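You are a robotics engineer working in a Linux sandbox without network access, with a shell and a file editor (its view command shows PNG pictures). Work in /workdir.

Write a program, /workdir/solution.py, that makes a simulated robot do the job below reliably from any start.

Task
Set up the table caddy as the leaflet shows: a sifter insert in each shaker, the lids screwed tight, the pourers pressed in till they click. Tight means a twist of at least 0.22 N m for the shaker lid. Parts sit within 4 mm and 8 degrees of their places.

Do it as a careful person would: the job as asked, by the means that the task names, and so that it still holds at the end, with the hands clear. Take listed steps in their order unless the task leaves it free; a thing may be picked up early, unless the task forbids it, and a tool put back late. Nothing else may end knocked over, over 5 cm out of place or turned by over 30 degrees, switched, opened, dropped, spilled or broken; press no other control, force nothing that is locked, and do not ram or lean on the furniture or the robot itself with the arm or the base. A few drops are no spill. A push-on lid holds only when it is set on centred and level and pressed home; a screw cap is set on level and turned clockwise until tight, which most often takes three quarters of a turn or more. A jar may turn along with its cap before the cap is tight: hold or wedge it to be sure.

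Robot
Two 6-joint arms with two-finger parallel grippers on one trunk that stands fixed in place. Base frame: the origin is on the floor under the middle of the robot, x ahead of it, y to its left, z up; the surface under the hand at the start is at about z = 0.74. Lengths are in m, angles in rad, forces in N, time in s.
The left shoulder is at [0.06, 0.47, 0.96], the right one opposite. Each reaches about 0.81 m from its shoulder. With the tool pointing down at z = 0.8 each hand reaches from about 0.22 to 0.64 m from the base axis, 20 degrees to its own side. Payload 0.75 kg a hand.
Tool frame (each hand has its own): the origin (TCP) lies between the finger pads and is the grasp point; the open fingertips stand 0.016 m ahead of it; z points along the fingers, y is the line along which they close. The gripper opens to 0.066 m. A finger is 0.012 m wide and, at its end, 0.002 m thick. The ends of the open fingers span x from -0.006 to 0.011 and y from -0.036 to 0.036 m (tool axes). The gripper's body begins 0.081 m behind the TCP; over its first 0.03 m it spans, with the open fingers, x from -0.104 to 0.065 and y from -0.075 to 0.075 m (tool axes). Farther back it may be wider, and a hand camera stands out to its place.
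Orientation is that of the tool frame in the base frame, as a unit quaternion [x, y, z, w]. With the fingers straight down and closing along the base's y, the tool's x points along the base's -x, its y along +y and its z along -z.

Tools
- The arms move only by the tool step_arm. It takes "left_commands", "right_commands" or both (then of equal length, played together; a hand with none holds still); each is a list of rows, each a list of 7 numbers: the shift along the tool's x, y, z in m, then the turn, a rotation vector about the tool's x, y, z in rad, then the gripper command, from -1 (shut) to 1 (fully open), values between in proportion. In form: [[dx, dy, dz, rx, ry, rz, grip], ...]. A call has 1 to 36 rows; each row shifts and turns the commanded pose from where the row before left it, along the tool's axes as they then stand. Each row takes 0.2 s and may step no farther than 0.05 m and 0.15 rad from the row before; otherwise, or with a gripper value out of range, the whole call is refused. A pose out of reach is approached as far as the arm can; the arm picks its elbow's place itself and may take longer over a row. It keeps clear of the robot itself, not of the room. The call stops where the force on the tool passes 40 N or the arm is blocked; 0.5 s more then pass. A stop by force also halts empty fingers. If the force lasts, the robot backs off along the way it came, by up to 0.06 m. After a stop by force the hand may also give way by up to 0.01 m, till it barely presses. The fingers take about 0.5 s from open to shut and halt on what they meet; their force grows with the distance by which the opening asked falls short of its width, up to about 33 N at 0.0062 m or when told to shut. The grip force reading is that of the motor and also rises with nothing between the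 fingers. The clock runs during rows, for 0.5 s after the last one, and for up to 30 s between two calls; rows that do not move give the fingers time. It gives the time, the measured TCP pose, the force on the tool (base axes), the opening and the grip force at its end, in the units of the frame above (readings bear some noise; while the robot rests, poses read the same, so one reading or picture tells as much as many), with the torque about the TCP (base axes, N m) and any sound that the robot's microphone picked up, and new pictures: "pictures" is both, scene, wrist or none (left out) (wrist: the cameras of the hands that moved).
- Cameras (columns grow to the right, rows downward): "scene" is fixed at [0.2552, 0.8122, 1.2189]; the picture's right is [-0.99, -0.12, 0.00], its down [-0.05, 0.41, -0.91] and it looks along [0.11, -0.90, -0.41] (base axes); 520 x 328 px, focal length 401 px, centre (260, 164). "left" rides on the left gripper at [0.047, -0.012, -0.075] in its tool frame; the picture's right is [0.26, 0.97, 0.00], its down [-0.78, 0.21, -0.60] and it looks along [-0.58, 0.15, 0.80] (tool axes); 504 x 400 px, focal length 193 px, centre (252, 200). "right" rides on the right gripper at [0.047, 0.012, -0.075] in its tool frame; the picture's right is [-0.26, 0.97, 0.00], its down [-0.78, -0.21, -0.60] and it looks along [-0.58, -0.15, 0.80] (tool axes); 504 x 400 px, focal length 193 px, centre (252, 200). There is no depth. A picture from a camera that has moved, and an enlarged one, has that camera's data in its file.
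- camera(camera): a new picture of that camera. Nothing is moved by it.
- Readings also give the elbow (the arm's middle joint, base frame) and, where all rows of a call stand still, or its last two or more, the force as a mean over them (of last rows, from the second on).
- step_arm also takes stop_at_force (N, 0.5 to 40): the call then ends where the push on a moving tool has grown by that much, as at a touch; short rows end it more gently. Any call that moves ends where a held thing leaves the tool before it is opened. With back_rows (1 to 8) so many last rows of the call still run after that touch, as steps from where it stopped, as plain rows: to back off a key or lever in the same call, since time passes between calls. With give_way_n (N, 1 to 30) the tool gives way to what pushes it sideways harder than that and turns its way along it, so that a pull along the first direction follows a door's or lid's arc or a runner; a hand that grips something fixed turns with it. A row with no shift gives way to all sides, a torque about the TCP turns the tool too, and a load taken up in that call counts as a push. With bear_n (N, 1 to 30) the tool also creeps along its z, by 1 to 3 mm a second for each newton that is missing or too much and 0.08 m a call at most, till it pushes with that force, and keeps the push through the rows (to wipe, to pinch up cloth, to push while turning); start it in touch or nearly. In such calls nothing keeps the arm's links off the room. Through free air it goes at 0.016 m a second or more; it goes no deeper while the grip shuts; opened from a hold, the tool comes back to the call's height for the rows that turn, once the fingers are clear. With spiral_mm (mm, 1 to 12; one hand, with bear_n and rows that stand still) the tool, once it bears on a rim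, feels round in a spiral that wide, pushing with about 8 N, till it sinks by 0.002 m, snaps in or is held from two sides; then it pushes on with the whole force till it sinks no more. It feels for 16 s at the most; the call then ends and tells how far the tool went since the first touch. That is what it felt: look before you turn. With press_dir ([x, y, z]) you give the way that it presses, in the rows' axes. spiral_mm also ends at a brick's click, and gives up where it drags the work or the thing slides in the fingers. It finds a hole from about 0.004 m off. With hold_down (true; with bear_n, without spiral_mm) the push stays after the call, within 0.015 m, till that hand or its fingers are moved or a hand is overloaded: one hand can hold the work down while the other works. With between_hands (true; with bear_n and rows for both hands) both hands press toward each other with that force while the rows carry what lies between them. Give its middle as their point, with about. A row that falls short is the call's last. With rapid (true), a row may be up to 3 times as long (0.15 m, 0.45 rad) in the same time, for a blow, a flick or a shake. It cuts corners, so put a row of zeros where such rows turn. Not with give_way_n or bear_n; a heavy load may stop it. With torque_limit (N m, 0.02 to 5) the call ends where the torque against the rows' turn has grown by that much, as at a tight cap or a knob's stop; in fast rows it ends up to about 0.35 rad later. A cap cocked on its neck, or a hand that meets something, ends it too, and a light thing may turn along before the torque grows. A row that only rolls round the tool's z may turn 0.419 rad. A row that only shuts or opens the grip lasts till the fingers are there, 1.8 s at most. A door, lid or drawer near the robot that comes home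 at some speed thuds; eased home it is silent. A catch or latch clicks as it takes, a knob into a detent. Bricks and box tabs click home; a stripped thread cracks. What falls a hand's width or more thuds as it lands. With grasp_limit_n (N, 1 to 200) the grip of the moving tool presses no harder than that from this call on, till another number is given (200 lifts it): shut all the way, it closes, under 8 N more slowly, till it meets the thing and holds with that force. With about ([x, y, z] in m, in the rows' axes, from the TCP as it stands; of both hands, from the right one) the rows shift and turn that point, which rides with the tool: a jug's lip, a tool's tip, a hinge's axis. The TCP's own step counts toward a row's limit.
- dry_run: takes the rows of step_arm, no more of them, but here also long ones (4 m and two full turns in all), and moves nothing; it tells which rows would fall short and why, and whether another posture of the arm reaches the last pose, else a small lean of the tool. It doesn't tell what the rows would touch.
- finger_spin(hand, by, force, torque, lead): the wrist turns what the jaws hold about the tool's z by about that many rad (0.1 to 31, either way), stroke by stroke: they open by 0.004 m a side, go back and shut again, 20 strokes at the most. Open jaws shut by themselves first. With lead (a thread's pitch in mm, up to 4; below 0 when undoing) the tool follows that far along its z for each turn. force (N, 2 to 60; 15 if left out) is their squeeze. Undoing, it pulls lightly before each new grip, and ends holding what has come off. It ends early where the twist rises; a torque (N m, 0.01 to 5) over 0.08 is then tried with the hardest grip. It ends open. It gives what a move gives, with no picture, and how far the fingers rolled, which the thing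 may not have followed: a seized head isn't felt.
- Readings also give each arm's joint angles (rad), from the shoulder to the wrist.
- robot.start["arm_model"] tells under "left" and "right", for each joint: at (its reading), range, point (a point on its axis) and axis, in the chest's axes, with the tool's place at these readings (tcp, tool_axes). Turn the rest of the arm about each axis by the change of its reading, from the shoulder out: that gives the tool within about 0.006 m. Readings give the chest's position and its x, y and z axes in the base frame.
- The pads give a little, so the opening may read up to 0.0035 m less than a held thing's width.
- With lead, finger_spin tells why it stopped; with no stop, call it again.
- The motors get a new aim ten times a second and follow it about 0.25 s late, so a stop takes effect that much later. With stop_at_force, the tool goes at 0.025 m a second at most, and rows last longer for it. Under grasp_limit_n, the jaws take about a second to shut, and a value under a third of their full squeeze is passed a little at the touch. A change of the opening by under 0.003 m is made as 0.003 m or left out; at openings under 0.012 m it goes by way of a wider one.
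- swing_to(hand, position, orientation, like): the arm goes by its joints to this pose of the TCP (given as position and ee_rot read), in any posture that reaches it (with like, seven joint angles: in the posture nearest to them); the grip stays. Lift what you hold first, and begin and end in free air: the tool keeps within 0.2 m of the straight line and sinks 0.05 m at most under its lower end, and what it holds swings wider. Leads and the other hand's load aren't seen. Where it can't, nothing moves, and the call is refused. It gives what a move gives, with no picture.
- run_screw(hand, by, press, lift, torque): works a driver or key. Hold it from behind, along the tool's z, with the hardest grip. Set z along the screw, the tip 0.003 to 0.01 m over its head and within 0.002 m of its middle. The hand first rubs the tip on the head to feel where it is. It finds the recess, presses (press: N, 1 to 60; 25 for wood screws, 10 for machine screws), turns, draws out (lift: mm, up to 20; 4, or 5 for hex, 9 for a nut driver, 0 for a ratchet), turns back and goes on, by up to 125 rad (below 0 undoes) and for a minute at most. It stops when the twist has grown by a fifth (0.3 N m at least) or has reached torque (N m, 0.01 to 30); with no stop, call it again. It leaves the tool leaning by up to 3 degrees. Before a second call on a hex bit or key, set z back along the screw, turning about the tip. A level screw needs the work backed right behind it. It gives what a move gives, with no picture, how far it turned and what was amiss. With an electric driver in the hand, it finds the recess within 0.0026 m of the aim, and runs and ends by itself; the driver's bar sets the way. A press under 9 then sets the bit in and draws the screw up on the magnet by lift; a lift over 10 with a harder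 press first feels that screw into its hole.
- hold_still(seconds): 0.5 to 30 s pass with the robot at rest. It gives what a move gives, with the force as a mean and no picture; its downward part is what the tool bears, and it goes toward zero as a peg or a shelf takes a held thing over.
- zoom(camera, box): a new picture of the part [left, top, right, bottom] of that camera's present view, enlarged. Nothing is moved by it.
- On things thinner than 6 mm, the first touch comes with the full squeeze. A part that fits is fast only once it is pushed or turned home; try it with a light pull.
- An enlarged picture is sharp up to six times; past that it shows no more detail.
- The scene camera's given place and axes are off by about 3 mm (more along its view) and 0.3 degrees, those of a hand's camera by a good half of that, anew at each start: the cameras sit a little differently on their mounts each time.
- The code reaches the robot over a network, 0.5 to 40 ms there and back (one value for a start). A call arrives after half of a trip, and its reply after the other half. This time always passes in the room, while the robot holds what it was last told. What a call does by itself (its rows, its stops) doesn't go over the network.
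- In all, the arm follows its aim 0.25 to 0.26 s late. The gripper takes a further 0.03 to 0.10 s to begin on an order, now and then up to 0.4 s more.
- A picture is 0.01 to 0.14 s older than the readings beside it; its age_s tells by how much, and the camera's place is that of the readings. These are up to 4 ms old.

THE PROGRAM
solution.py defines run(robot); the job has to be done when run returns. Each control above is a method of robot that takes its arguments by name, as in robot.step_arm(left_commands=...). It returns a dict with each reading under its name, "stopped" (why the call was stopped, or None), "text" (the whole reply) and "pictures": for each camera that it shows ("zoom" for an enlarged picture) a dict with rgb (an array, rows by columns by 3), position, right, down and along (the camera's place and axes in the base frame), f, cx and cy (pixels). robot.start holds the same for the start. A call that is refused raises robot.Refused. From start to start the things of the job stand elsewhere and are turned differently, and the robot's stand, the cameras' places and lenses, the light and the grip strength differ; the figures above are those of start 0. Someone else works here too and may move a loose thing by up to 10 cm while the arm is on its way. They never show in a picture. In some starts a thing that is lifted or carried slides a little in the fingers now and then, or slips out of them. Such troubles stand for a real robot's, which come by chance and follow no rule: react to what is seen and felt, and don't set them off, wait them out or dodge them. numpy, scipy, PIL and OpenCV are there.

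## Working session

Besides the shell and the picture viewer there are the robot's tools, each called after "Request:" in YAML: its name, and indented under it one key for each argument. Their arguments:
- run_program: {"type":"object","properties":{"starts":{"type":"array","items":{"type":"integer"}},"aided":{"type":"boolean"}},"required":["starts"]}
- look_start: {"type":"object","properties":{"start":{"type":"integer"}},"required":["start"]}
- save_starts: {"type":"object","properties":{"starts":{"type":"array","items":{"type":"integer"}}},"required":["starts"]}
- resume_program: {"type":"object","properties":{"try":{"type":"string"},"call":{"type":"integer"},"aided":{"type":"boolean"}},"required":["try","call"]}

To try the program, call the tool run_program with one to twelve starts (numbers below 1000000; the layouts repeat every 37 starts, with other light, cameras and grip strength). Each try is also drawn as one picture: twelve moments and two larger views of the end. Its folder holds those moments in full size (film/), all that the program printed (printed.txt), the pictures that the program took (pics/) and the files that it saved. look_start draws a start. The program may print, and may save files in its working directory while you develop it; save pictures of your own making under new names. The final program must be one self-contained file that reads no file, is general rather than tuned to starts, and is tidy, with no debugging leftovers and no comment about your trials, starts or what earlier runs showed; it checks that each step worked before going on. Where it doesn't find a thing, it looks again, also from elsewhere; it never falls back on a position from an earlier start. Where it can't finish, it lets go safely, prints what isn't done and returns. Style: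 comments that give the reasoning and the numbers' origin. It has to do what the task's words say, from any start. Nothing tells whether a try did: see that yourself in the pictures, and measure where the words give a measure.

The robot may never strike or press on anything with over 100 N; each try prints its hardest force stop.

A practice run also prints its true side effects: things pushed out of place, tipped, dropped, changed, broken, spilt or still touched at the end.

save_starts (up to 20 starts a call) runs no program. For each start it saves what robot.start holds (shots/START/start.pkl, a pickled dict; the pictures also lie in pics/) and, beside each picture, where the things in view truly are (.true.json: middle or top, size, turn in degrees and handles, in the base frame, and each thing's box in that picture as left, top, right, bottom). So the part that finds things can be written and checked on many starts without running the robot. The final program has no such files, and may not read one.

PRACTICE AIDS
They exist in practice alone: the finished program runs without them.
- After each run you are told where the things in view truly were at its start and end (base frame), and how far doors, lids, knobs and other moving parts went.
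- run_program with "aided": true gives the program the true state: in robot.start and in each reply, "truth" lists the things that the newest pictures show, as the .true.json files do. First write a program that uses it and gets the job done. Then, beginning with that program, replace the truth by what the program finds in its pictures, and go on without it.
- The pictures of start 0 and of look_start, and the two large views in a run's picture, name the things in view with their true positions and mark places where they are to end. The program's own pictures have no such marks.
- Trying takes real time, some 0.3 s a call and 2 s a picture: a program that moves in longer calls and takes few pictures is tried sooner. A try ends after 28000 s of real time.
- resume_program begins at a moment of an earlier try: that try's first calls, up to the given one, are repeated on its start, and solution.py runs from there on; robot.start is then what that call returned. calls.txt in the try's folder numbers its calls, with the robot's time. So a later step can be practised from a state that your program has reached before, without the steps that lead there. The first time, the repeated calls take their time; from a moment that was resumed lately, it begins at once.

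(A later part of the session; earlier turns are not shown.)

Request:
run_program:
  starts: [127,126,124,129]

```text
start 127: the program ran to its end; ended at 143 s after 116 calls; force stops 0; side effects: none; picture: runs/041_start127/film.png
truly, at the start (base frame, m): wooden caddy block middle [0.49, -0.035, 0.768], turned 100.0 degrees; chilli flakes shaker middle [0.545, 0.307, 0.793], turned -90.0 degrees; sifter insert middle [0.483, 0.244, 0.76], turned 167.0 degrees; oregano shaker middle [0.545, 0.171, 0.793], turned -90.0 degrees; sifter insert middle [0.465, 0.171, 0.76], turned -90.0 degrees; hard cheese shaker middle [0.545, 0.375, 0.793], turned -90.0 degrees; sifter insert middle [0.299, 0.381, 0.76], turned -177.0 degrees; salt shaker middle [0.545, 0.239, 0.793], turned -90.0 degrees; sifter insert middle [0.274, 0.155, 0.753], turned 52.0 degrees; olive oil cruet middle [0.584, -0.413, 0.815], turned -62.0 degrees; chilli oil cruet middle [0.714, -0.27, 0.762], turned 101.0 degrees; vinegar cruet middle [0.533, -0.337, 0.815], turned -144.0 degrees; toothpick pot middle [0.469, -0.44, 0.785], turned 17.0 degrees; table card middle [0.453, -0.35, 0.808], turned -90.0 degrees; shaker lid middle [0.293, 0.26, 0.764], turned -103.0 degrees; shaker lid middle [0.316, 0.002, 0.764], turned -33.0 degrees
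truly, at the end (base frame, m): wooden caddy block middle [0.49, -0.035, 0.768], turned 100.0 degrees; chilli flakes shaker middle [0.545, 0.307, 0.793], turned -90.0 degrees; sifter insert middle [0.483, 0.244, 0.76], turned 167.0 degrees; oregano shaker middle [0.545, 0.171, 0.793], turned -90.0 degrees; sifter insert middle [0.465, 0.171, 0.76], turned -90.0 degrees; hard cheese shaker middle [0.545, 0.375, 0.793], turned -90.0 degrees; sifter insert middle [0.299, 0.381, 0.76], turned -177.0 degrees; salt shaker middle [0.545, 0.239, 0.793], turned -90.0 degrees; sifter insert middle [0.274, 0.155, 0.753], turned 52.0 degrees; olive oil cruet middle [0.584, -0.413, 0.815], turned -62.0 degrees; chilli oil cruet middle [0.714, -0.27, 0.762], turned 101.0 degrees; vinegar cruet middle [0.533, -0.337, 0.815], turned -144.0 degrees; toothpick pot middle [0.469, -0.44, 0.785], turned 17.0 degrees; table card middle [0.453, -0.35, 0.808], turned -90.0 degrees; shaker lid middle [0.293, 0.26, 0.764], turned -103.0 degrees; shaker lid middle [0.316, 0.002, 0.764], turned -33.0 degrees

start 126: the program ran to its end; ended at 138 s after 116 calls; force stops 0; side effects: none; picture: runs/041_start126/film.png
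truly, at the start (base frame, m): wooden caddy block middle [0.475, -0.02, 0.768], turned -90.0 degrees; chilli flakes shaker middle [0.545, 0.307, 0.793], turned -90.0 degrees; sifter insert middle [0.401, 0.305, 0.76], turned 75.0 degrees; oregano shaker middle [0.545, 0.171, 0.793], turned -90.0 degrees; sifter insert middle [0.407, 0.205, 0.76], turned -78.0 degrees; hard cheese shaker middle [0.423, 0.395, 0.793], turned 38.0 degrees; sifter insert middle [0.346, 0.389, 0.76], turned 115.0 degrees; salt shaker middle [0.545, 0.239, 0.793], turned -90.0 degrees; sifter insert middle [0.465, 0.239, 0.76], turned -90.0 degrees; olive oil cruet middle [0.697, -0.329, 0.762], turned 84.0 degrees; chilli oil cruet middle [0.545, -0.23, 0.815], turned -90.0 degrees; vinegar cruet middle [0.286, -0.307, 0.815], turned 40.0 degrees; toothpick pot middle [0.415, -0.43, 0.785], turned 144.0 degrees; table card middle [0.453, -0.35, 0.808], turned -90.0 degrees; shaker lid middle [0.616, 0.285, 0.759], turned -60.0 degrees; shaker lid middle [0.313, -0.053, 0.764], turned 64.0 degrees
truly, at the end (base frame, m): wooden caddy block middle [0.475, -0.02, 0.768], turned -90.0 degrees; chilli flakes shaker middle [0.545, 0.307, 0.793], turned -90.0 degrees; sifter insert middle [0.401, 0.305, 0.76], turned 75.0 degrees; oregano shaker middle [0.545, 0.171, 0.793], turned -90.0 degrees; sifter insert middle [0.407, 0.205, 0.76], turned -78.0 degrees; hard cheese shaker middle [0.423, 0.395, 0.793], turned 38.0 degrees; sifter insert middle [0.346, 0.389, 0.76], turned 115.0 degrees; salt shaker middle [0.545, 0.239, 0.793], turned -90.0 degrees; sifter insert middle [0.465, 0.239, 0.76], turned -90.0 degrees; olive oil cruet middle [0.697, -0.329, 0.762], turned 84.0 degrees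; chilli oil cruet middle [0.545, -0.23, 0.815], turned -90.0 degrees; vinegar cruet middle [0.286, -0.307, 0.815], turned 40.0 degrees; toothpick pot middle [0.415, -0.43, 0.785], turned 144.0 degrees; table card middle [0.453, -0.35, 0.808], turned -90.0 degrees; shaker lid middle [0.616, 0.285, 0.759], turned -60.0 degrees; shaker lid middle [0.313, -0.053, 0.764], turned 64.0 degrees

start 124: the program ran to its end; ended at 139 s after 116 calls; force stops 0; side effects: none; picture: runs/041_start124/film.png
truly, at the start (base frame, m): wooden caddy block middle [0.525, -0.044, 0.768], turned -90.0 degrees; chilli flakes shaker middle [0.595, 0.307, 0.793], turned -90.0 degrees; sifter insert middle [0.515, 0.307, 0.76], turned -90.0 degrees; oregano shaker middle [0.577, 0.169, 0.793], turned 43.0 degrees; sifter insert middle [0.499, 0.17, 0.76], turned 127.0 degrees; hard cheese shaker middle [0.595, 0.375, 0.793], turned -90.0 degrees; sifter insert middle [0.494, 0.382, 0.76], turned 159.0 degrees; salt shaker middle [0.344, 0.157, 0.793], turned -172.0 degrees; sifter insert middle [0.515, 0.239, 0.76], turned -90.0 degrees; olive oil cruet middle [0.636, -0.425, 0.815], turned -162.0 degrees; chilli oil cruet middle [0.342, -0.136, 0.815], turned 13.0 degrees; vinegar cruet middle [0.547, -0.446, 0.815], turned 75.0 degrees; toothpick pot middle [0.365, -0.425, 0.785], turned 178.0 degrees; table card middle [0.503, -0.35, 0.808], turned -90.0 degrees; shaker lid middle [0.355, 0.359, 0.764], turned 130.0 degrees; shaker lid middle [0.327, 0.026, 0.761], turned -120.0 degrees
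truly, at the end (base frame, m): wooden caddy block middle [0.525, -0.044, 0.768], turned -90.0 degrees; chilli flakes shaker middle [0.595, 0.307, 0.793], turned -90.0 degrees; sifter insert middle [0.515, 0.307, 0.76], turned -90.0 degrees; oregano shaker middle [0.577, 0.169, 0.793], turned 43.0 degrees; sifter insert middle [0.499, 0.17, 0.76], turned 127.0 degrees; hard cheese shaker middle [0.595, 0.375, 0.793], turned -90.0 degrees; sifter insert middle [0.494, 0.382, 0.76], turned 159.0 degrees; salt shaker middle [0.344, 0.157, 0.793], turned -172.0 degrees; sifter insert middle [0.515, 0.239, 0.76], turned -90.0 degrees; olive oil cruet middle [0.636, -0.425, 0.815], turned -162.0 degrees; chilli oil cruet middle [0.342, -0.136, 0.815], turned 13.0 degrees; vinegar cruet middle [0.547, -0.446, 0.815], turned 75.0 degrees; toothpick pot middle [0.365, -0.425, 0.785], turned 178.0 degrees; table card middle [0.503, -0.35, 0.808], turned -90.0 degrees; shaker lid middle [0.355, 0.359, 0.764], turned 130.0 degrees; shaker lid middle [0.327, 0.026, 0.761], turned -120.0 degrees

start 129: the program ran to its end; ended at 141 s after 116 calls; force stops 0; side effects: none; picture: runs/041_start129/film.png
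truly, at the start (base frame, m): wooden caddy block middle [0.475, -0.12, 0.768], turned -90.0 degrees; chilli flakes shaker middle [0.545, 0.207, 0.793], turned -90.0 degrees; sifter insert middle [0.476, 0.185, 0.76], turned 174.0 degrees; oregano shaker middle [0.544, 0.11, 0.793], turned -33.0 degrees; sifter insert middle [0.422, 0.129, 0.76], turned -92.0 degrees; hard cheese shaker middle [0.525, 0.285, 0.793], turned -55.0 degrees; sifter insert middle [0.454, 0.289, 0.76], turned -116.0 degrees; salt shaker middle [0.342, 0.248, 0.793], turned 80.0 degrees; sifter insert middle [0.276, 0.157, 0.754], turned 82.0 degrees; olive oil cruet middle [0.569, -0.463, 0.815], turned -28.0 degrees; chilli oil cruet middle [0.561, -0.549, 0.815], turned 98.0 degrees; vinegar cruet middle [0.307, -0.319, 0.815], turned -166.0 degrees; toothpick pot middle [0.317, -0.409, 0.785], turned 72.0 degrees; table card middle [0.453, -0.45, 0.808], turned -90.0 degrees; shaker lid middle [0.29, -0.006, 0.764], turned -122.0 degrees; shaker lid middle [0.385, 0.071, 0.764], turned -90.0 degrees
truly, at the end (base frame, m): wooden caddy block middle [0.475, -0.12, 0.768], turned -90.0 degrees; chilli flakes shaker middle [0.545, 0.207, 0.793], turned -90.0 degrees; sifter insert middle [0.476, 0.185, 0.76], turned 174.0 degrees; oregano shaker middle [0.544, 0.11, 0.793], turned -33.0 degrees; sifter insert middle [0.422, 0.129, 0.76], turned -92.0 degrees; hard cheese shaker middle [0.525, 0.285, 0.793], turned -55.0 degrees; sifter insert middle [0.454, 0.289, 0.76], turned -116.0 degrees; salt shaker middle [0.342, 0.248, 0.793], turned 80.0 degrees; sifter insert middle [0.276, 0.157, 0.754], turned 82.0 degrees; olive oil cruet middle [0.569, -0.463, 0.815], turned -28.0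 degrees; chilli oil cruet middle [0.561, -0.549, 0.815], turned 98.0 degrees; vinegar cruet middle [0.307, -0.319, 0.815], turned -166.0 degrees; toothpick pot middle [0.317, -0.409, 0.785], turned 72.0 degrees; table card middle [0.453, -0.45, 0.808], turned -90.0 degrees; shaker lid middle [0.29, -0.006, 0.764], turned -122.0 degrees; shaker lid middle [0.385, 0.071, 0.764], turned -90.0 degrees
```

```bash
cd /workdir; wc -l src/*.py; ls runs | tail -30
```

```text
   114 src/10_geometry.py
    80 src/20_kinematics.py
   177 src/25_arm.py
   142 src/30_views.py
   189 src/40_calibration.py
   264 src/50_shapes.py
    74 src/55_kinds.py
   164 src/58_world.py
   165 src/60_finding.py
    96 src/61_watching.py
   148 src/62_hand.py
    57 src/63_routes.py
   247 src/64_planning.py
   541 src/70_job.py
  2458 total
037_start73
038_start46
039_start111
039_start112
039_start113
039_start114
039_start115
039_start116
039_start117
039_start118
039_start119
039_start120
039_start121
039_start122
040_start123
040_start124
040_start125
040_start126
040_start127
040_start128
040_start129
040_start130
040_start131
040_start132
040_start133
040_start134
041_start124
041_start126
041_start127
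041_start129
```

```bash
cd /workdir; cat src/10_*.py src/20_*.py src/25_*.py
```

```text
import copy
import functools
import itertools

import cv2
import numpy as np
from scipy.sparse.csgraph import dijkstra
from scipy.spatial.transform import Rotation

# ---------------------------------------------------------------- geometry
# A pose is a 4 x 4 matrix in the base frame. Lengths are in m, angles in rad.

UP = np.array([0.0, 0.0, 1.0])
DOWN = np.diag([-1.0, 1.0, -1.0])  # fingers down, closing along the base's y


def rot_about(axis, a):
    """Turns about the x, y or z axis, for one angle or for many."""
    i, j = (axis + 1) % 3, (axis + 2) % 3
    R = np.zeros(np.shape(a) + (3, 3))
    R[..., axis, axis], R[..., j, i] = 1, np.sin(a)
    R[..., i, i] = R[..., j, j] = np.cos(a)
    R[..., i, j] = -R[..., j, i]
    return R


rot_x, rot_y, rot_z = (functools.partial(rot_about, axis) for axis in range(3))


def rot(vector):
    return cv2.Rodrigues(np.array(vector, float))[0]


def rotvec(R):
    return Rotation.from_matrix(R).as_rotvec()


def pose(p=(0, 0, 0), R=None):
    T = np.zeros(np.shape(p)[:-1] + (4, 4))
    T[..., :3, :3], T[..., :3, 3], T[..., 3, 3] = np.eye(3) if R is None else R, p, 1
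    return T


def inv(T):
    return pose(-T[:3, :3].T @ T[:3, 3], T[:3, :3].T)


def apply(T, points):
    return np.asarray(points) @ T[:3, :3].T + T[:3, 3]


def shifted(T, by):
    return pose(T[:3, 3] + by, T[:3, :3])


def nudged(T, twist):
    """T shifted by twist[:3] and turned about its origin by twist[3:], in base axes."""
    return pose(T[:3, 3] + twist[:3], rot(twist[3:]) @ T[:3, :3])


def between(A, B):
    """The twist that nudges A into B."""
    return np.r_[B[:3, 3] - A[:3, 3], rotvec(B[:3, :3] @ A[:3, :3].T)]


def norm(v):
    return np.linalg.norm(v, axis=-1)


def unit(v):
    return v / (norm(v)[..., None] + 1e-12)


def wrap(a, period=2 * np.pi):
    return (a + period / 2) % period - period / 2


def heading(v):
    return np.arctan2(v[1], v[0])


def compass(a):
    return np.array([np.cos(a), np.sin(a), 0.0])


def tool_axes(yaw, lean=0.0, towards=0.0):
    """Fingers down and turned by yaw, their tips then swung by lean towards a heading."""
    return rot(compass(towards - np.pi / 2) * lean) @ rot_z(yaw) @ DOWN


def grid(*axes):
    return np.stack(np.meshgrid(*axes, indexing="ij"), -1).reshape(-1, len(axes))


def span(half, step):
    """Evenly spaced values from -half to half, zero among them."""
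    n = int(round(half / step))
    return np.arange(-n, n + 1) * step


def robust_fit(residual, sigma, scale, x=None, rounds=4):
    """Gauss-Newton with Cauchy weights; the unknowns are held near zero by their sigma.

    Returns the unknowns, the last residuals and the unknowns' covariance."""
    sigma = np.asarray(sigma, float)
    u = np.zeros(len(sigma)) if x is None else x / sigma
    r = residual(u * sigma)
    J = np.array([(residual((u + 1e-3 * e) * sigma) - r) / 1e-3 for e in np.eye(len(u))]).T
    for _ in range(rounds):
        w = 1 / (scale ** 2 + r ** 2)
        H = (J.T * w) @ J + np.eye(len(u))
        u = u - np.linalg.solve(H, J.T @ (w * r) + u)
        r = residual(u * sigma)
    return u * sigma, r, np.linalg.inv(H) * np.outer(sigma, sigma)
# ---------------------------------------------------------------- the arms' kinematics
# Link lengths as robot.start["arm_model"] gives them. The upper arm has a 0.06 m dog-leg.
UPPER_ARM, FOREARM, HAND = 0.3059, 0.3, 0.1997
DOG_LEG = np.arctan2(0.06, 0.3)
LINK_TO_TOOL = np.array([[0.0, 0, 1], [0, 1, 0], [-1, 0, 0]])
# Joint ranges with a margin; the elbow also stays 0.2 rad short of a straight arm.
JOINT_LOW = np.array([-1.7, -1.2, DOG_LEG + 0.2, -2.6, 0.12, -2.95])
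JOINT_HIGH = np.array([1.7, 1.17, 2.6, 2.6, 2.12, 2.95])


class Kinematics:
    """One arm. Joints: shoulder yaw and pitch, elbow, forearm roll, wrist pitch, wrist roll.

    The true joints are the read ones plus constant offsets and a sag that grows with the
    reach. These, and how the camera sits on its mount, are in `errors` once calibrated."""

    # How large each error may be: six offsets, two sags, the camera's shift and turn.
    SIGMA = np.array([0.02, 0.012, 0.012, 0.05, 0.03, 0.04, 0.01, 0.01] + [0.002] * 3 + [0.003] * 3)

    def __init__(self, name, start):
        self.name = name
        self.side = -1 if name == "left" else 1  # the left arm is the right one mirrored
        self.shoulder = np.array(start["arm_model"][name]["point"][1]) + start["chest position"]
        self.errors = np.zeros(len(self.SIGMA))
        self.cast = np.zeros(3, np.float32)  # its camera's colour cast
        picture = start["pictures"][name]
        self.mount = inv(self.read_pose(start)) @ camera_pose(picture)
        self.focal, self.frame = picture["f"], np.array(picture["rgb"].shape[1::-1])

    def read_pose(self, reply):
        R = Rotation.from_quat(reply[self.name + "_ee_rot"]).as_matrix()
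        return pose(reply[self.name + "_position"], R)

    def read_joints(self, reply):
        a, s = reply[self.name + "_joint angles"], self.side
        return np.array([s * a[0], a[1], a[3], s * a[4], a[5], s * a[6]])

    def links(self, q):
        """The forearm's pose, at the wrist, and the tool's; for one set of joints or for many."""
        yaw, pitch, bend, roll, flex, spin = q.T
        upper = rot_z(yaw) @ rot_y(pitch + DOG_LEG - np.pi / 2)
        forearm = rot_z(yaw) @ rot_y(pitch + bend - np.pi / 2)
        wrist = self.shoulder + UPPER_ARM * upper[..., 0] + FOREARM * forearm[..., 0]
        R = forearm @ rot_x(roll) @ rot_y(flex) @ rot_x(spin) @ LINK_TO_TOOL
        return pose(wrist, forearm), pose(wrist + HAND * R[..., 2], R)

    def forward(self, q):
        return self.links(q)[1]

    def inverse(self, T):
        """Elbow-up joints for poses (..., 4, 4); NaN where the wrist is out of reach."""
        R = T[..., :3, :3]
        w = T[..., :3, 3] - HAND * R[..., 2] - self.shoulder
        c = ((w ** 2).sum(-1) - UPPER_ARM ** 2 - FOREARM ** 2) / (2 * UPPER_ARM * FOREARM)
        bend = np.arccos(np.where(abs(c) < 1, c, np.nan))
        yaw = np.arctan2(w[..., 1], w[..., 0])
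        rise = np.arctan2(w[..., 2], np.hypot(w[..., 0], w[..., 1])) + np.arctan2(
            FOREARM * np.sin(bend), UPPER_ARM + FOREARM * np.cos(bend))
        dip = bend - rise
        x = np.stack([np.cos(yaw) * np.cos(dip), np.sin(yaw) * np.cos(dip), -np.sin(dip)], -1)
        y = np.stack([-np.sin(yaw), np.cos(yaw), 0 * yaw], -1)
        M = np.stack([x, y, np.cross(x, y)], -2) @ R @ LINK_TO_TOOL.T
        return np.stack([yaw, np.pi / 2 - DOG_LEG - rise, bend + DOG_LEG,
                         np.arctan2(M[..., 1, 0], -M[..., 2, 0]),
                         np.arccos(np.clip(M[..., 0, 0], -1, 1)),
                         np.arctan2(M[..., 0, 1], M[..., 0, 2])], -1)

    def offsets(self, q, errors=None):
        e = self.errors if errors is None else errors
        upper, fore = np.sin(q[1] + DOG_LEG), np.sin(q[1] + q[2])  # the links' lever arms
        return e[:6] + [0, e[6] * (upper + fore - 1.5), e[7] * (fore - 1), 0, 0, 0]

    def correction(self, q, errors=None):
        """What turns a pose read at the joints q into the true one."""
        return self.forward(q + self.offsets(q, errors)) @ inv(self.forward(q))

    def remount(self, errors=None):
        """The true camera in the frame of the given one."""
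        e = self.errors if errors is None else errors
        return pose(e[8:11], rot(e[11:14]))
# ---------------------------------------------------------------- moving an arm
FULL_GAP, NO_GAP = 0.066, 0.0004  # shut on the card, the gap reads 0.001
# A soft joint rests BIAS short of its aim from gravity, and BAND more from friction in the
# way that it last moved (rad, found by stepping each joint to and fro).
BIAS = np.array([0.0, -0.017, -0.006, 0.0, -0.002, 0.0])
BAND = np.array([0.002, 0.012, 0.005, 0.003, 0.003, 0.002])
STIFFNESS = np.array([120, 280, 250, 45, 110, 20.0])  # N m per rad, from pressing on the table


class Stopped(Exception):
    """A move ended early: it met something, or the held thing left the fingers."""


class Arm(Kinematics):
    """Moves one arm to true poses. It keeps track of the commanded pose, `aim`."""

    def __init__(self, robot, name):
        super().__init__(name, robot.start)
        self.robot = robot
        self.reply = robot.start
        self.aim = self.read_pose(self.reply)
        self.target = self.joints  # where the joints are meant to be
        self.lead, self.way = BIAS.copy(), np.zeros(6)  # aim minus target, and the last way
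        self.opening = FULL_GAP
        self.adrift = True  # whether the aim is only roughly known
        self.engaged = False  # whether the fingers, or their load, are down among things
        self.clicks = 0
        self.taken_at = None  # the tool's pose at its last grasp
        self.load, self.hold, self.width = None, None, 0.0  # the held part, the tool in its frame, its width

    @property
    def joints(self):
        return self.inverse(self.read_pose(self.reply))

    @property
    def pose(self):
        return self.true_pose(self.joints)

    @property
    def gap(self):
        return self.reply[self.name + "_finger_gap"]

    @property
    def goal(self):
        """Where the tool is meant to be."""
        return self.true_pose(self.target)

    @property
    def load_pose(self):
        return self.pose @ inv(self.hold)

    def true_pose(self, q):
        return self.forward(q + self.offsets(q))

    def joints_for(self, T):
        q = self.inverse(T)
        if not np.isfinite(q).all():
            raise Stopped("out of reach")
        return q - self.offsets(q - self.errors[:6])

    def rows_to(self, T):
        """Rows from the aim to T, split to keep within 0.05 m and 0.15 rad each."""
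        start, twist = self.aim, between(self.aim, T)
        count = int(max(norm(twist[:3]) / 0.049, norm(twist[3:]) / 0.149)) + 1
        rows = []
        for k in range(1, count + 1):
            goal = nudged(start, twist * k / count)
            step = inv(self.aim) @ goal
            rows.append([*step[:3, 3].tolist(), *rotvec(step[:3, :3]).tolist(),
                         2 * float(self.opening) / FULL_GAP - 1])
            self.aim = goal
        return rows

    def send(self, rows, **options):
        for k in range(0, len(rows), 36):
            try:
                self.reply = self.robot.step_arm(**{self.name + "_commands": rows[k:k + 36]},
                                                 pictures="none", **options)
                why = self.reply["stopped"] or ("out of reach" in self.reply["text"] and "out of reach")
                self.clicks += "snap" in str(self.reply.get("heard"))
            except self.robot.Refused as refusal:
                why = str(refusal)
            if why:
                self.take_over()
                raise Stopped(why)

    def take_over(self):
        """After a stop or one of the robot's own skills, it goes on from where the tool is."""
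        self.target = self.joints
        self.aim = self.forward(self.target + self.lead)
        self.adrift = True

    def follow(self, path, **options):
        """Goes through these joint places, leading each joint by its friction."""
        rows = []
        for q in path:
            way = np.where(abs(q - self.target) > 0.0007, np.sign(q - self.target), self.way)
            self.lead = np.where(way == self.way, self.lead, BIAS + way * BAND)
            self.target, self.way = q, way
            rows += self.rows_to(self.forward(q + self.lead))
        self.send(rows, **options)

    def line_path(self, start, T, step):
        twist = between(start, T)
        count = int(max(norm(twist[:3]) / step, norm(twist[3:]) / min(0.13, 8 * step))) + 1
        return [self.joints_for(nudged(start, twist * k / count)) for k in range(1, count + 1)]

    def line(self, *poses, step=0.03, **options):
        """Straight lines through these true poses, `step` m in each 0.2 s."""
        path = []
        for start, T in zip((self.goal,) + poses, poses):
            path += self.line_path(start, T, step)
        self.follow(path, **options)

    def trim(self):
        """After a move in free air: what each joint still misses goes into its lead."""
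        usual = BIAS + self.way * BAND
        self.lead = np.clip(self.lead + 0.6 * (self.target - self.joints), usual - 0.012, usual + 0.012)

    def press(self, T, force):
        """Aims past a pose by as much as the joints give under a downward force, so that the
        tool pushes straight and does not drift sideways."""
        q = self.target = self.joints_for(T)
        sink = (self.forward(q)[2, 3] - self.forward(q + 1e-4 * np.eye(6))[:, 2, 3]) / 1e-4
        self.send(self.rows_to(self.forward(q + self.lead + sink * force / STIFFNESS)))

    def twist(self, poses, torque):
        """Turns through these poses, one in each 0.2 s. Returns whether this torque ended it."""
        try:
            self.follow([self.joints_for(T) for T in poses], torque_limit=torque)
        except Stopped as why:
            if "torque" not in str(why):
                raise
            return True
        return False

    def grip(self, opening):
        self.opening = float(np.clip(opening, 0, FULL_GAP))
        self.send(self.rows_to(self.aim))

    def fix_aim(self):
        """The robot's own joint move, here to where the tool already is, makes the aim known again."""
        aim = self.forward(self.target + BIAS)
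        try:
            self.reply = self.robot.swing_to(hand=self.name, position=aim[:3, 3].tolist(),
                                             orientation=Rotation.from_matrix(aim[:3, :3]).as_quat().tolist(),
                                             like=list(self.reply[self.name + "_joint angles"]))
        except self.robot.Refused:
            return
        self.aim, self.way, self.lead, self.adrift = aim, np.zeros(6), BIAS.copy(), False

    def travel(self, T, speed=1.0):
        """Along a straight line in joint space; at full speed the tool makes 0.2 m a second."""
        start, goal = self.target, self.joints_for(T)
        probe = self.forward(np.linspace(start, goal, 9))
        twists = np.array([between(a, b) for a, b in zip(probe, probe[1:])])
        count = int(8 * max(norm(twists[:, :3]).max() / 0.04, norm(twists[:, 3:]).max() / 0.135) / speed) + 1
        self.follow(np.linspace(start, goal, count + 1)[1:])

    def rest(self):
        """Lets the arm come to rest, since a picture is up to 0.14 s older than its readings."""
        self.reply = self.robot.hold_still(seconds=0.5)

    def look(self, box=None):
        """A picture of this hand's camera, or of a box in it (as shares of its size), enlarged."""
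        if box is None:
            return View(self.robot.camera(camera=self.name)["pictures"][self.name], self, self.reply)
        box = np.round(np.tile(self.frame, 2) * box).astype(int).tolist()
        return View(self.robot.zoom(camera=self.name, box=box)["pictures"]["zoom"], self, self.reply)

    def look_at(self, point, radius):
        """A picture enlarged to a ball round a point."""
        x, y, z = apply(inv(self.pose @ self.mount @ self.remount()), point)
        z = max(z, 0.02)
        half = np.clip(self.focal * radius * norm([x, y, z]) / z ** 2 / self.frame[1], 1 / 12, 1 / 2)
        middle = np.clip(self.focal * np.array([x, y]) / z / self.frame + 0.5, half, 1 - half)
        return self.look(np.r_[middle - half, middle + half])
```

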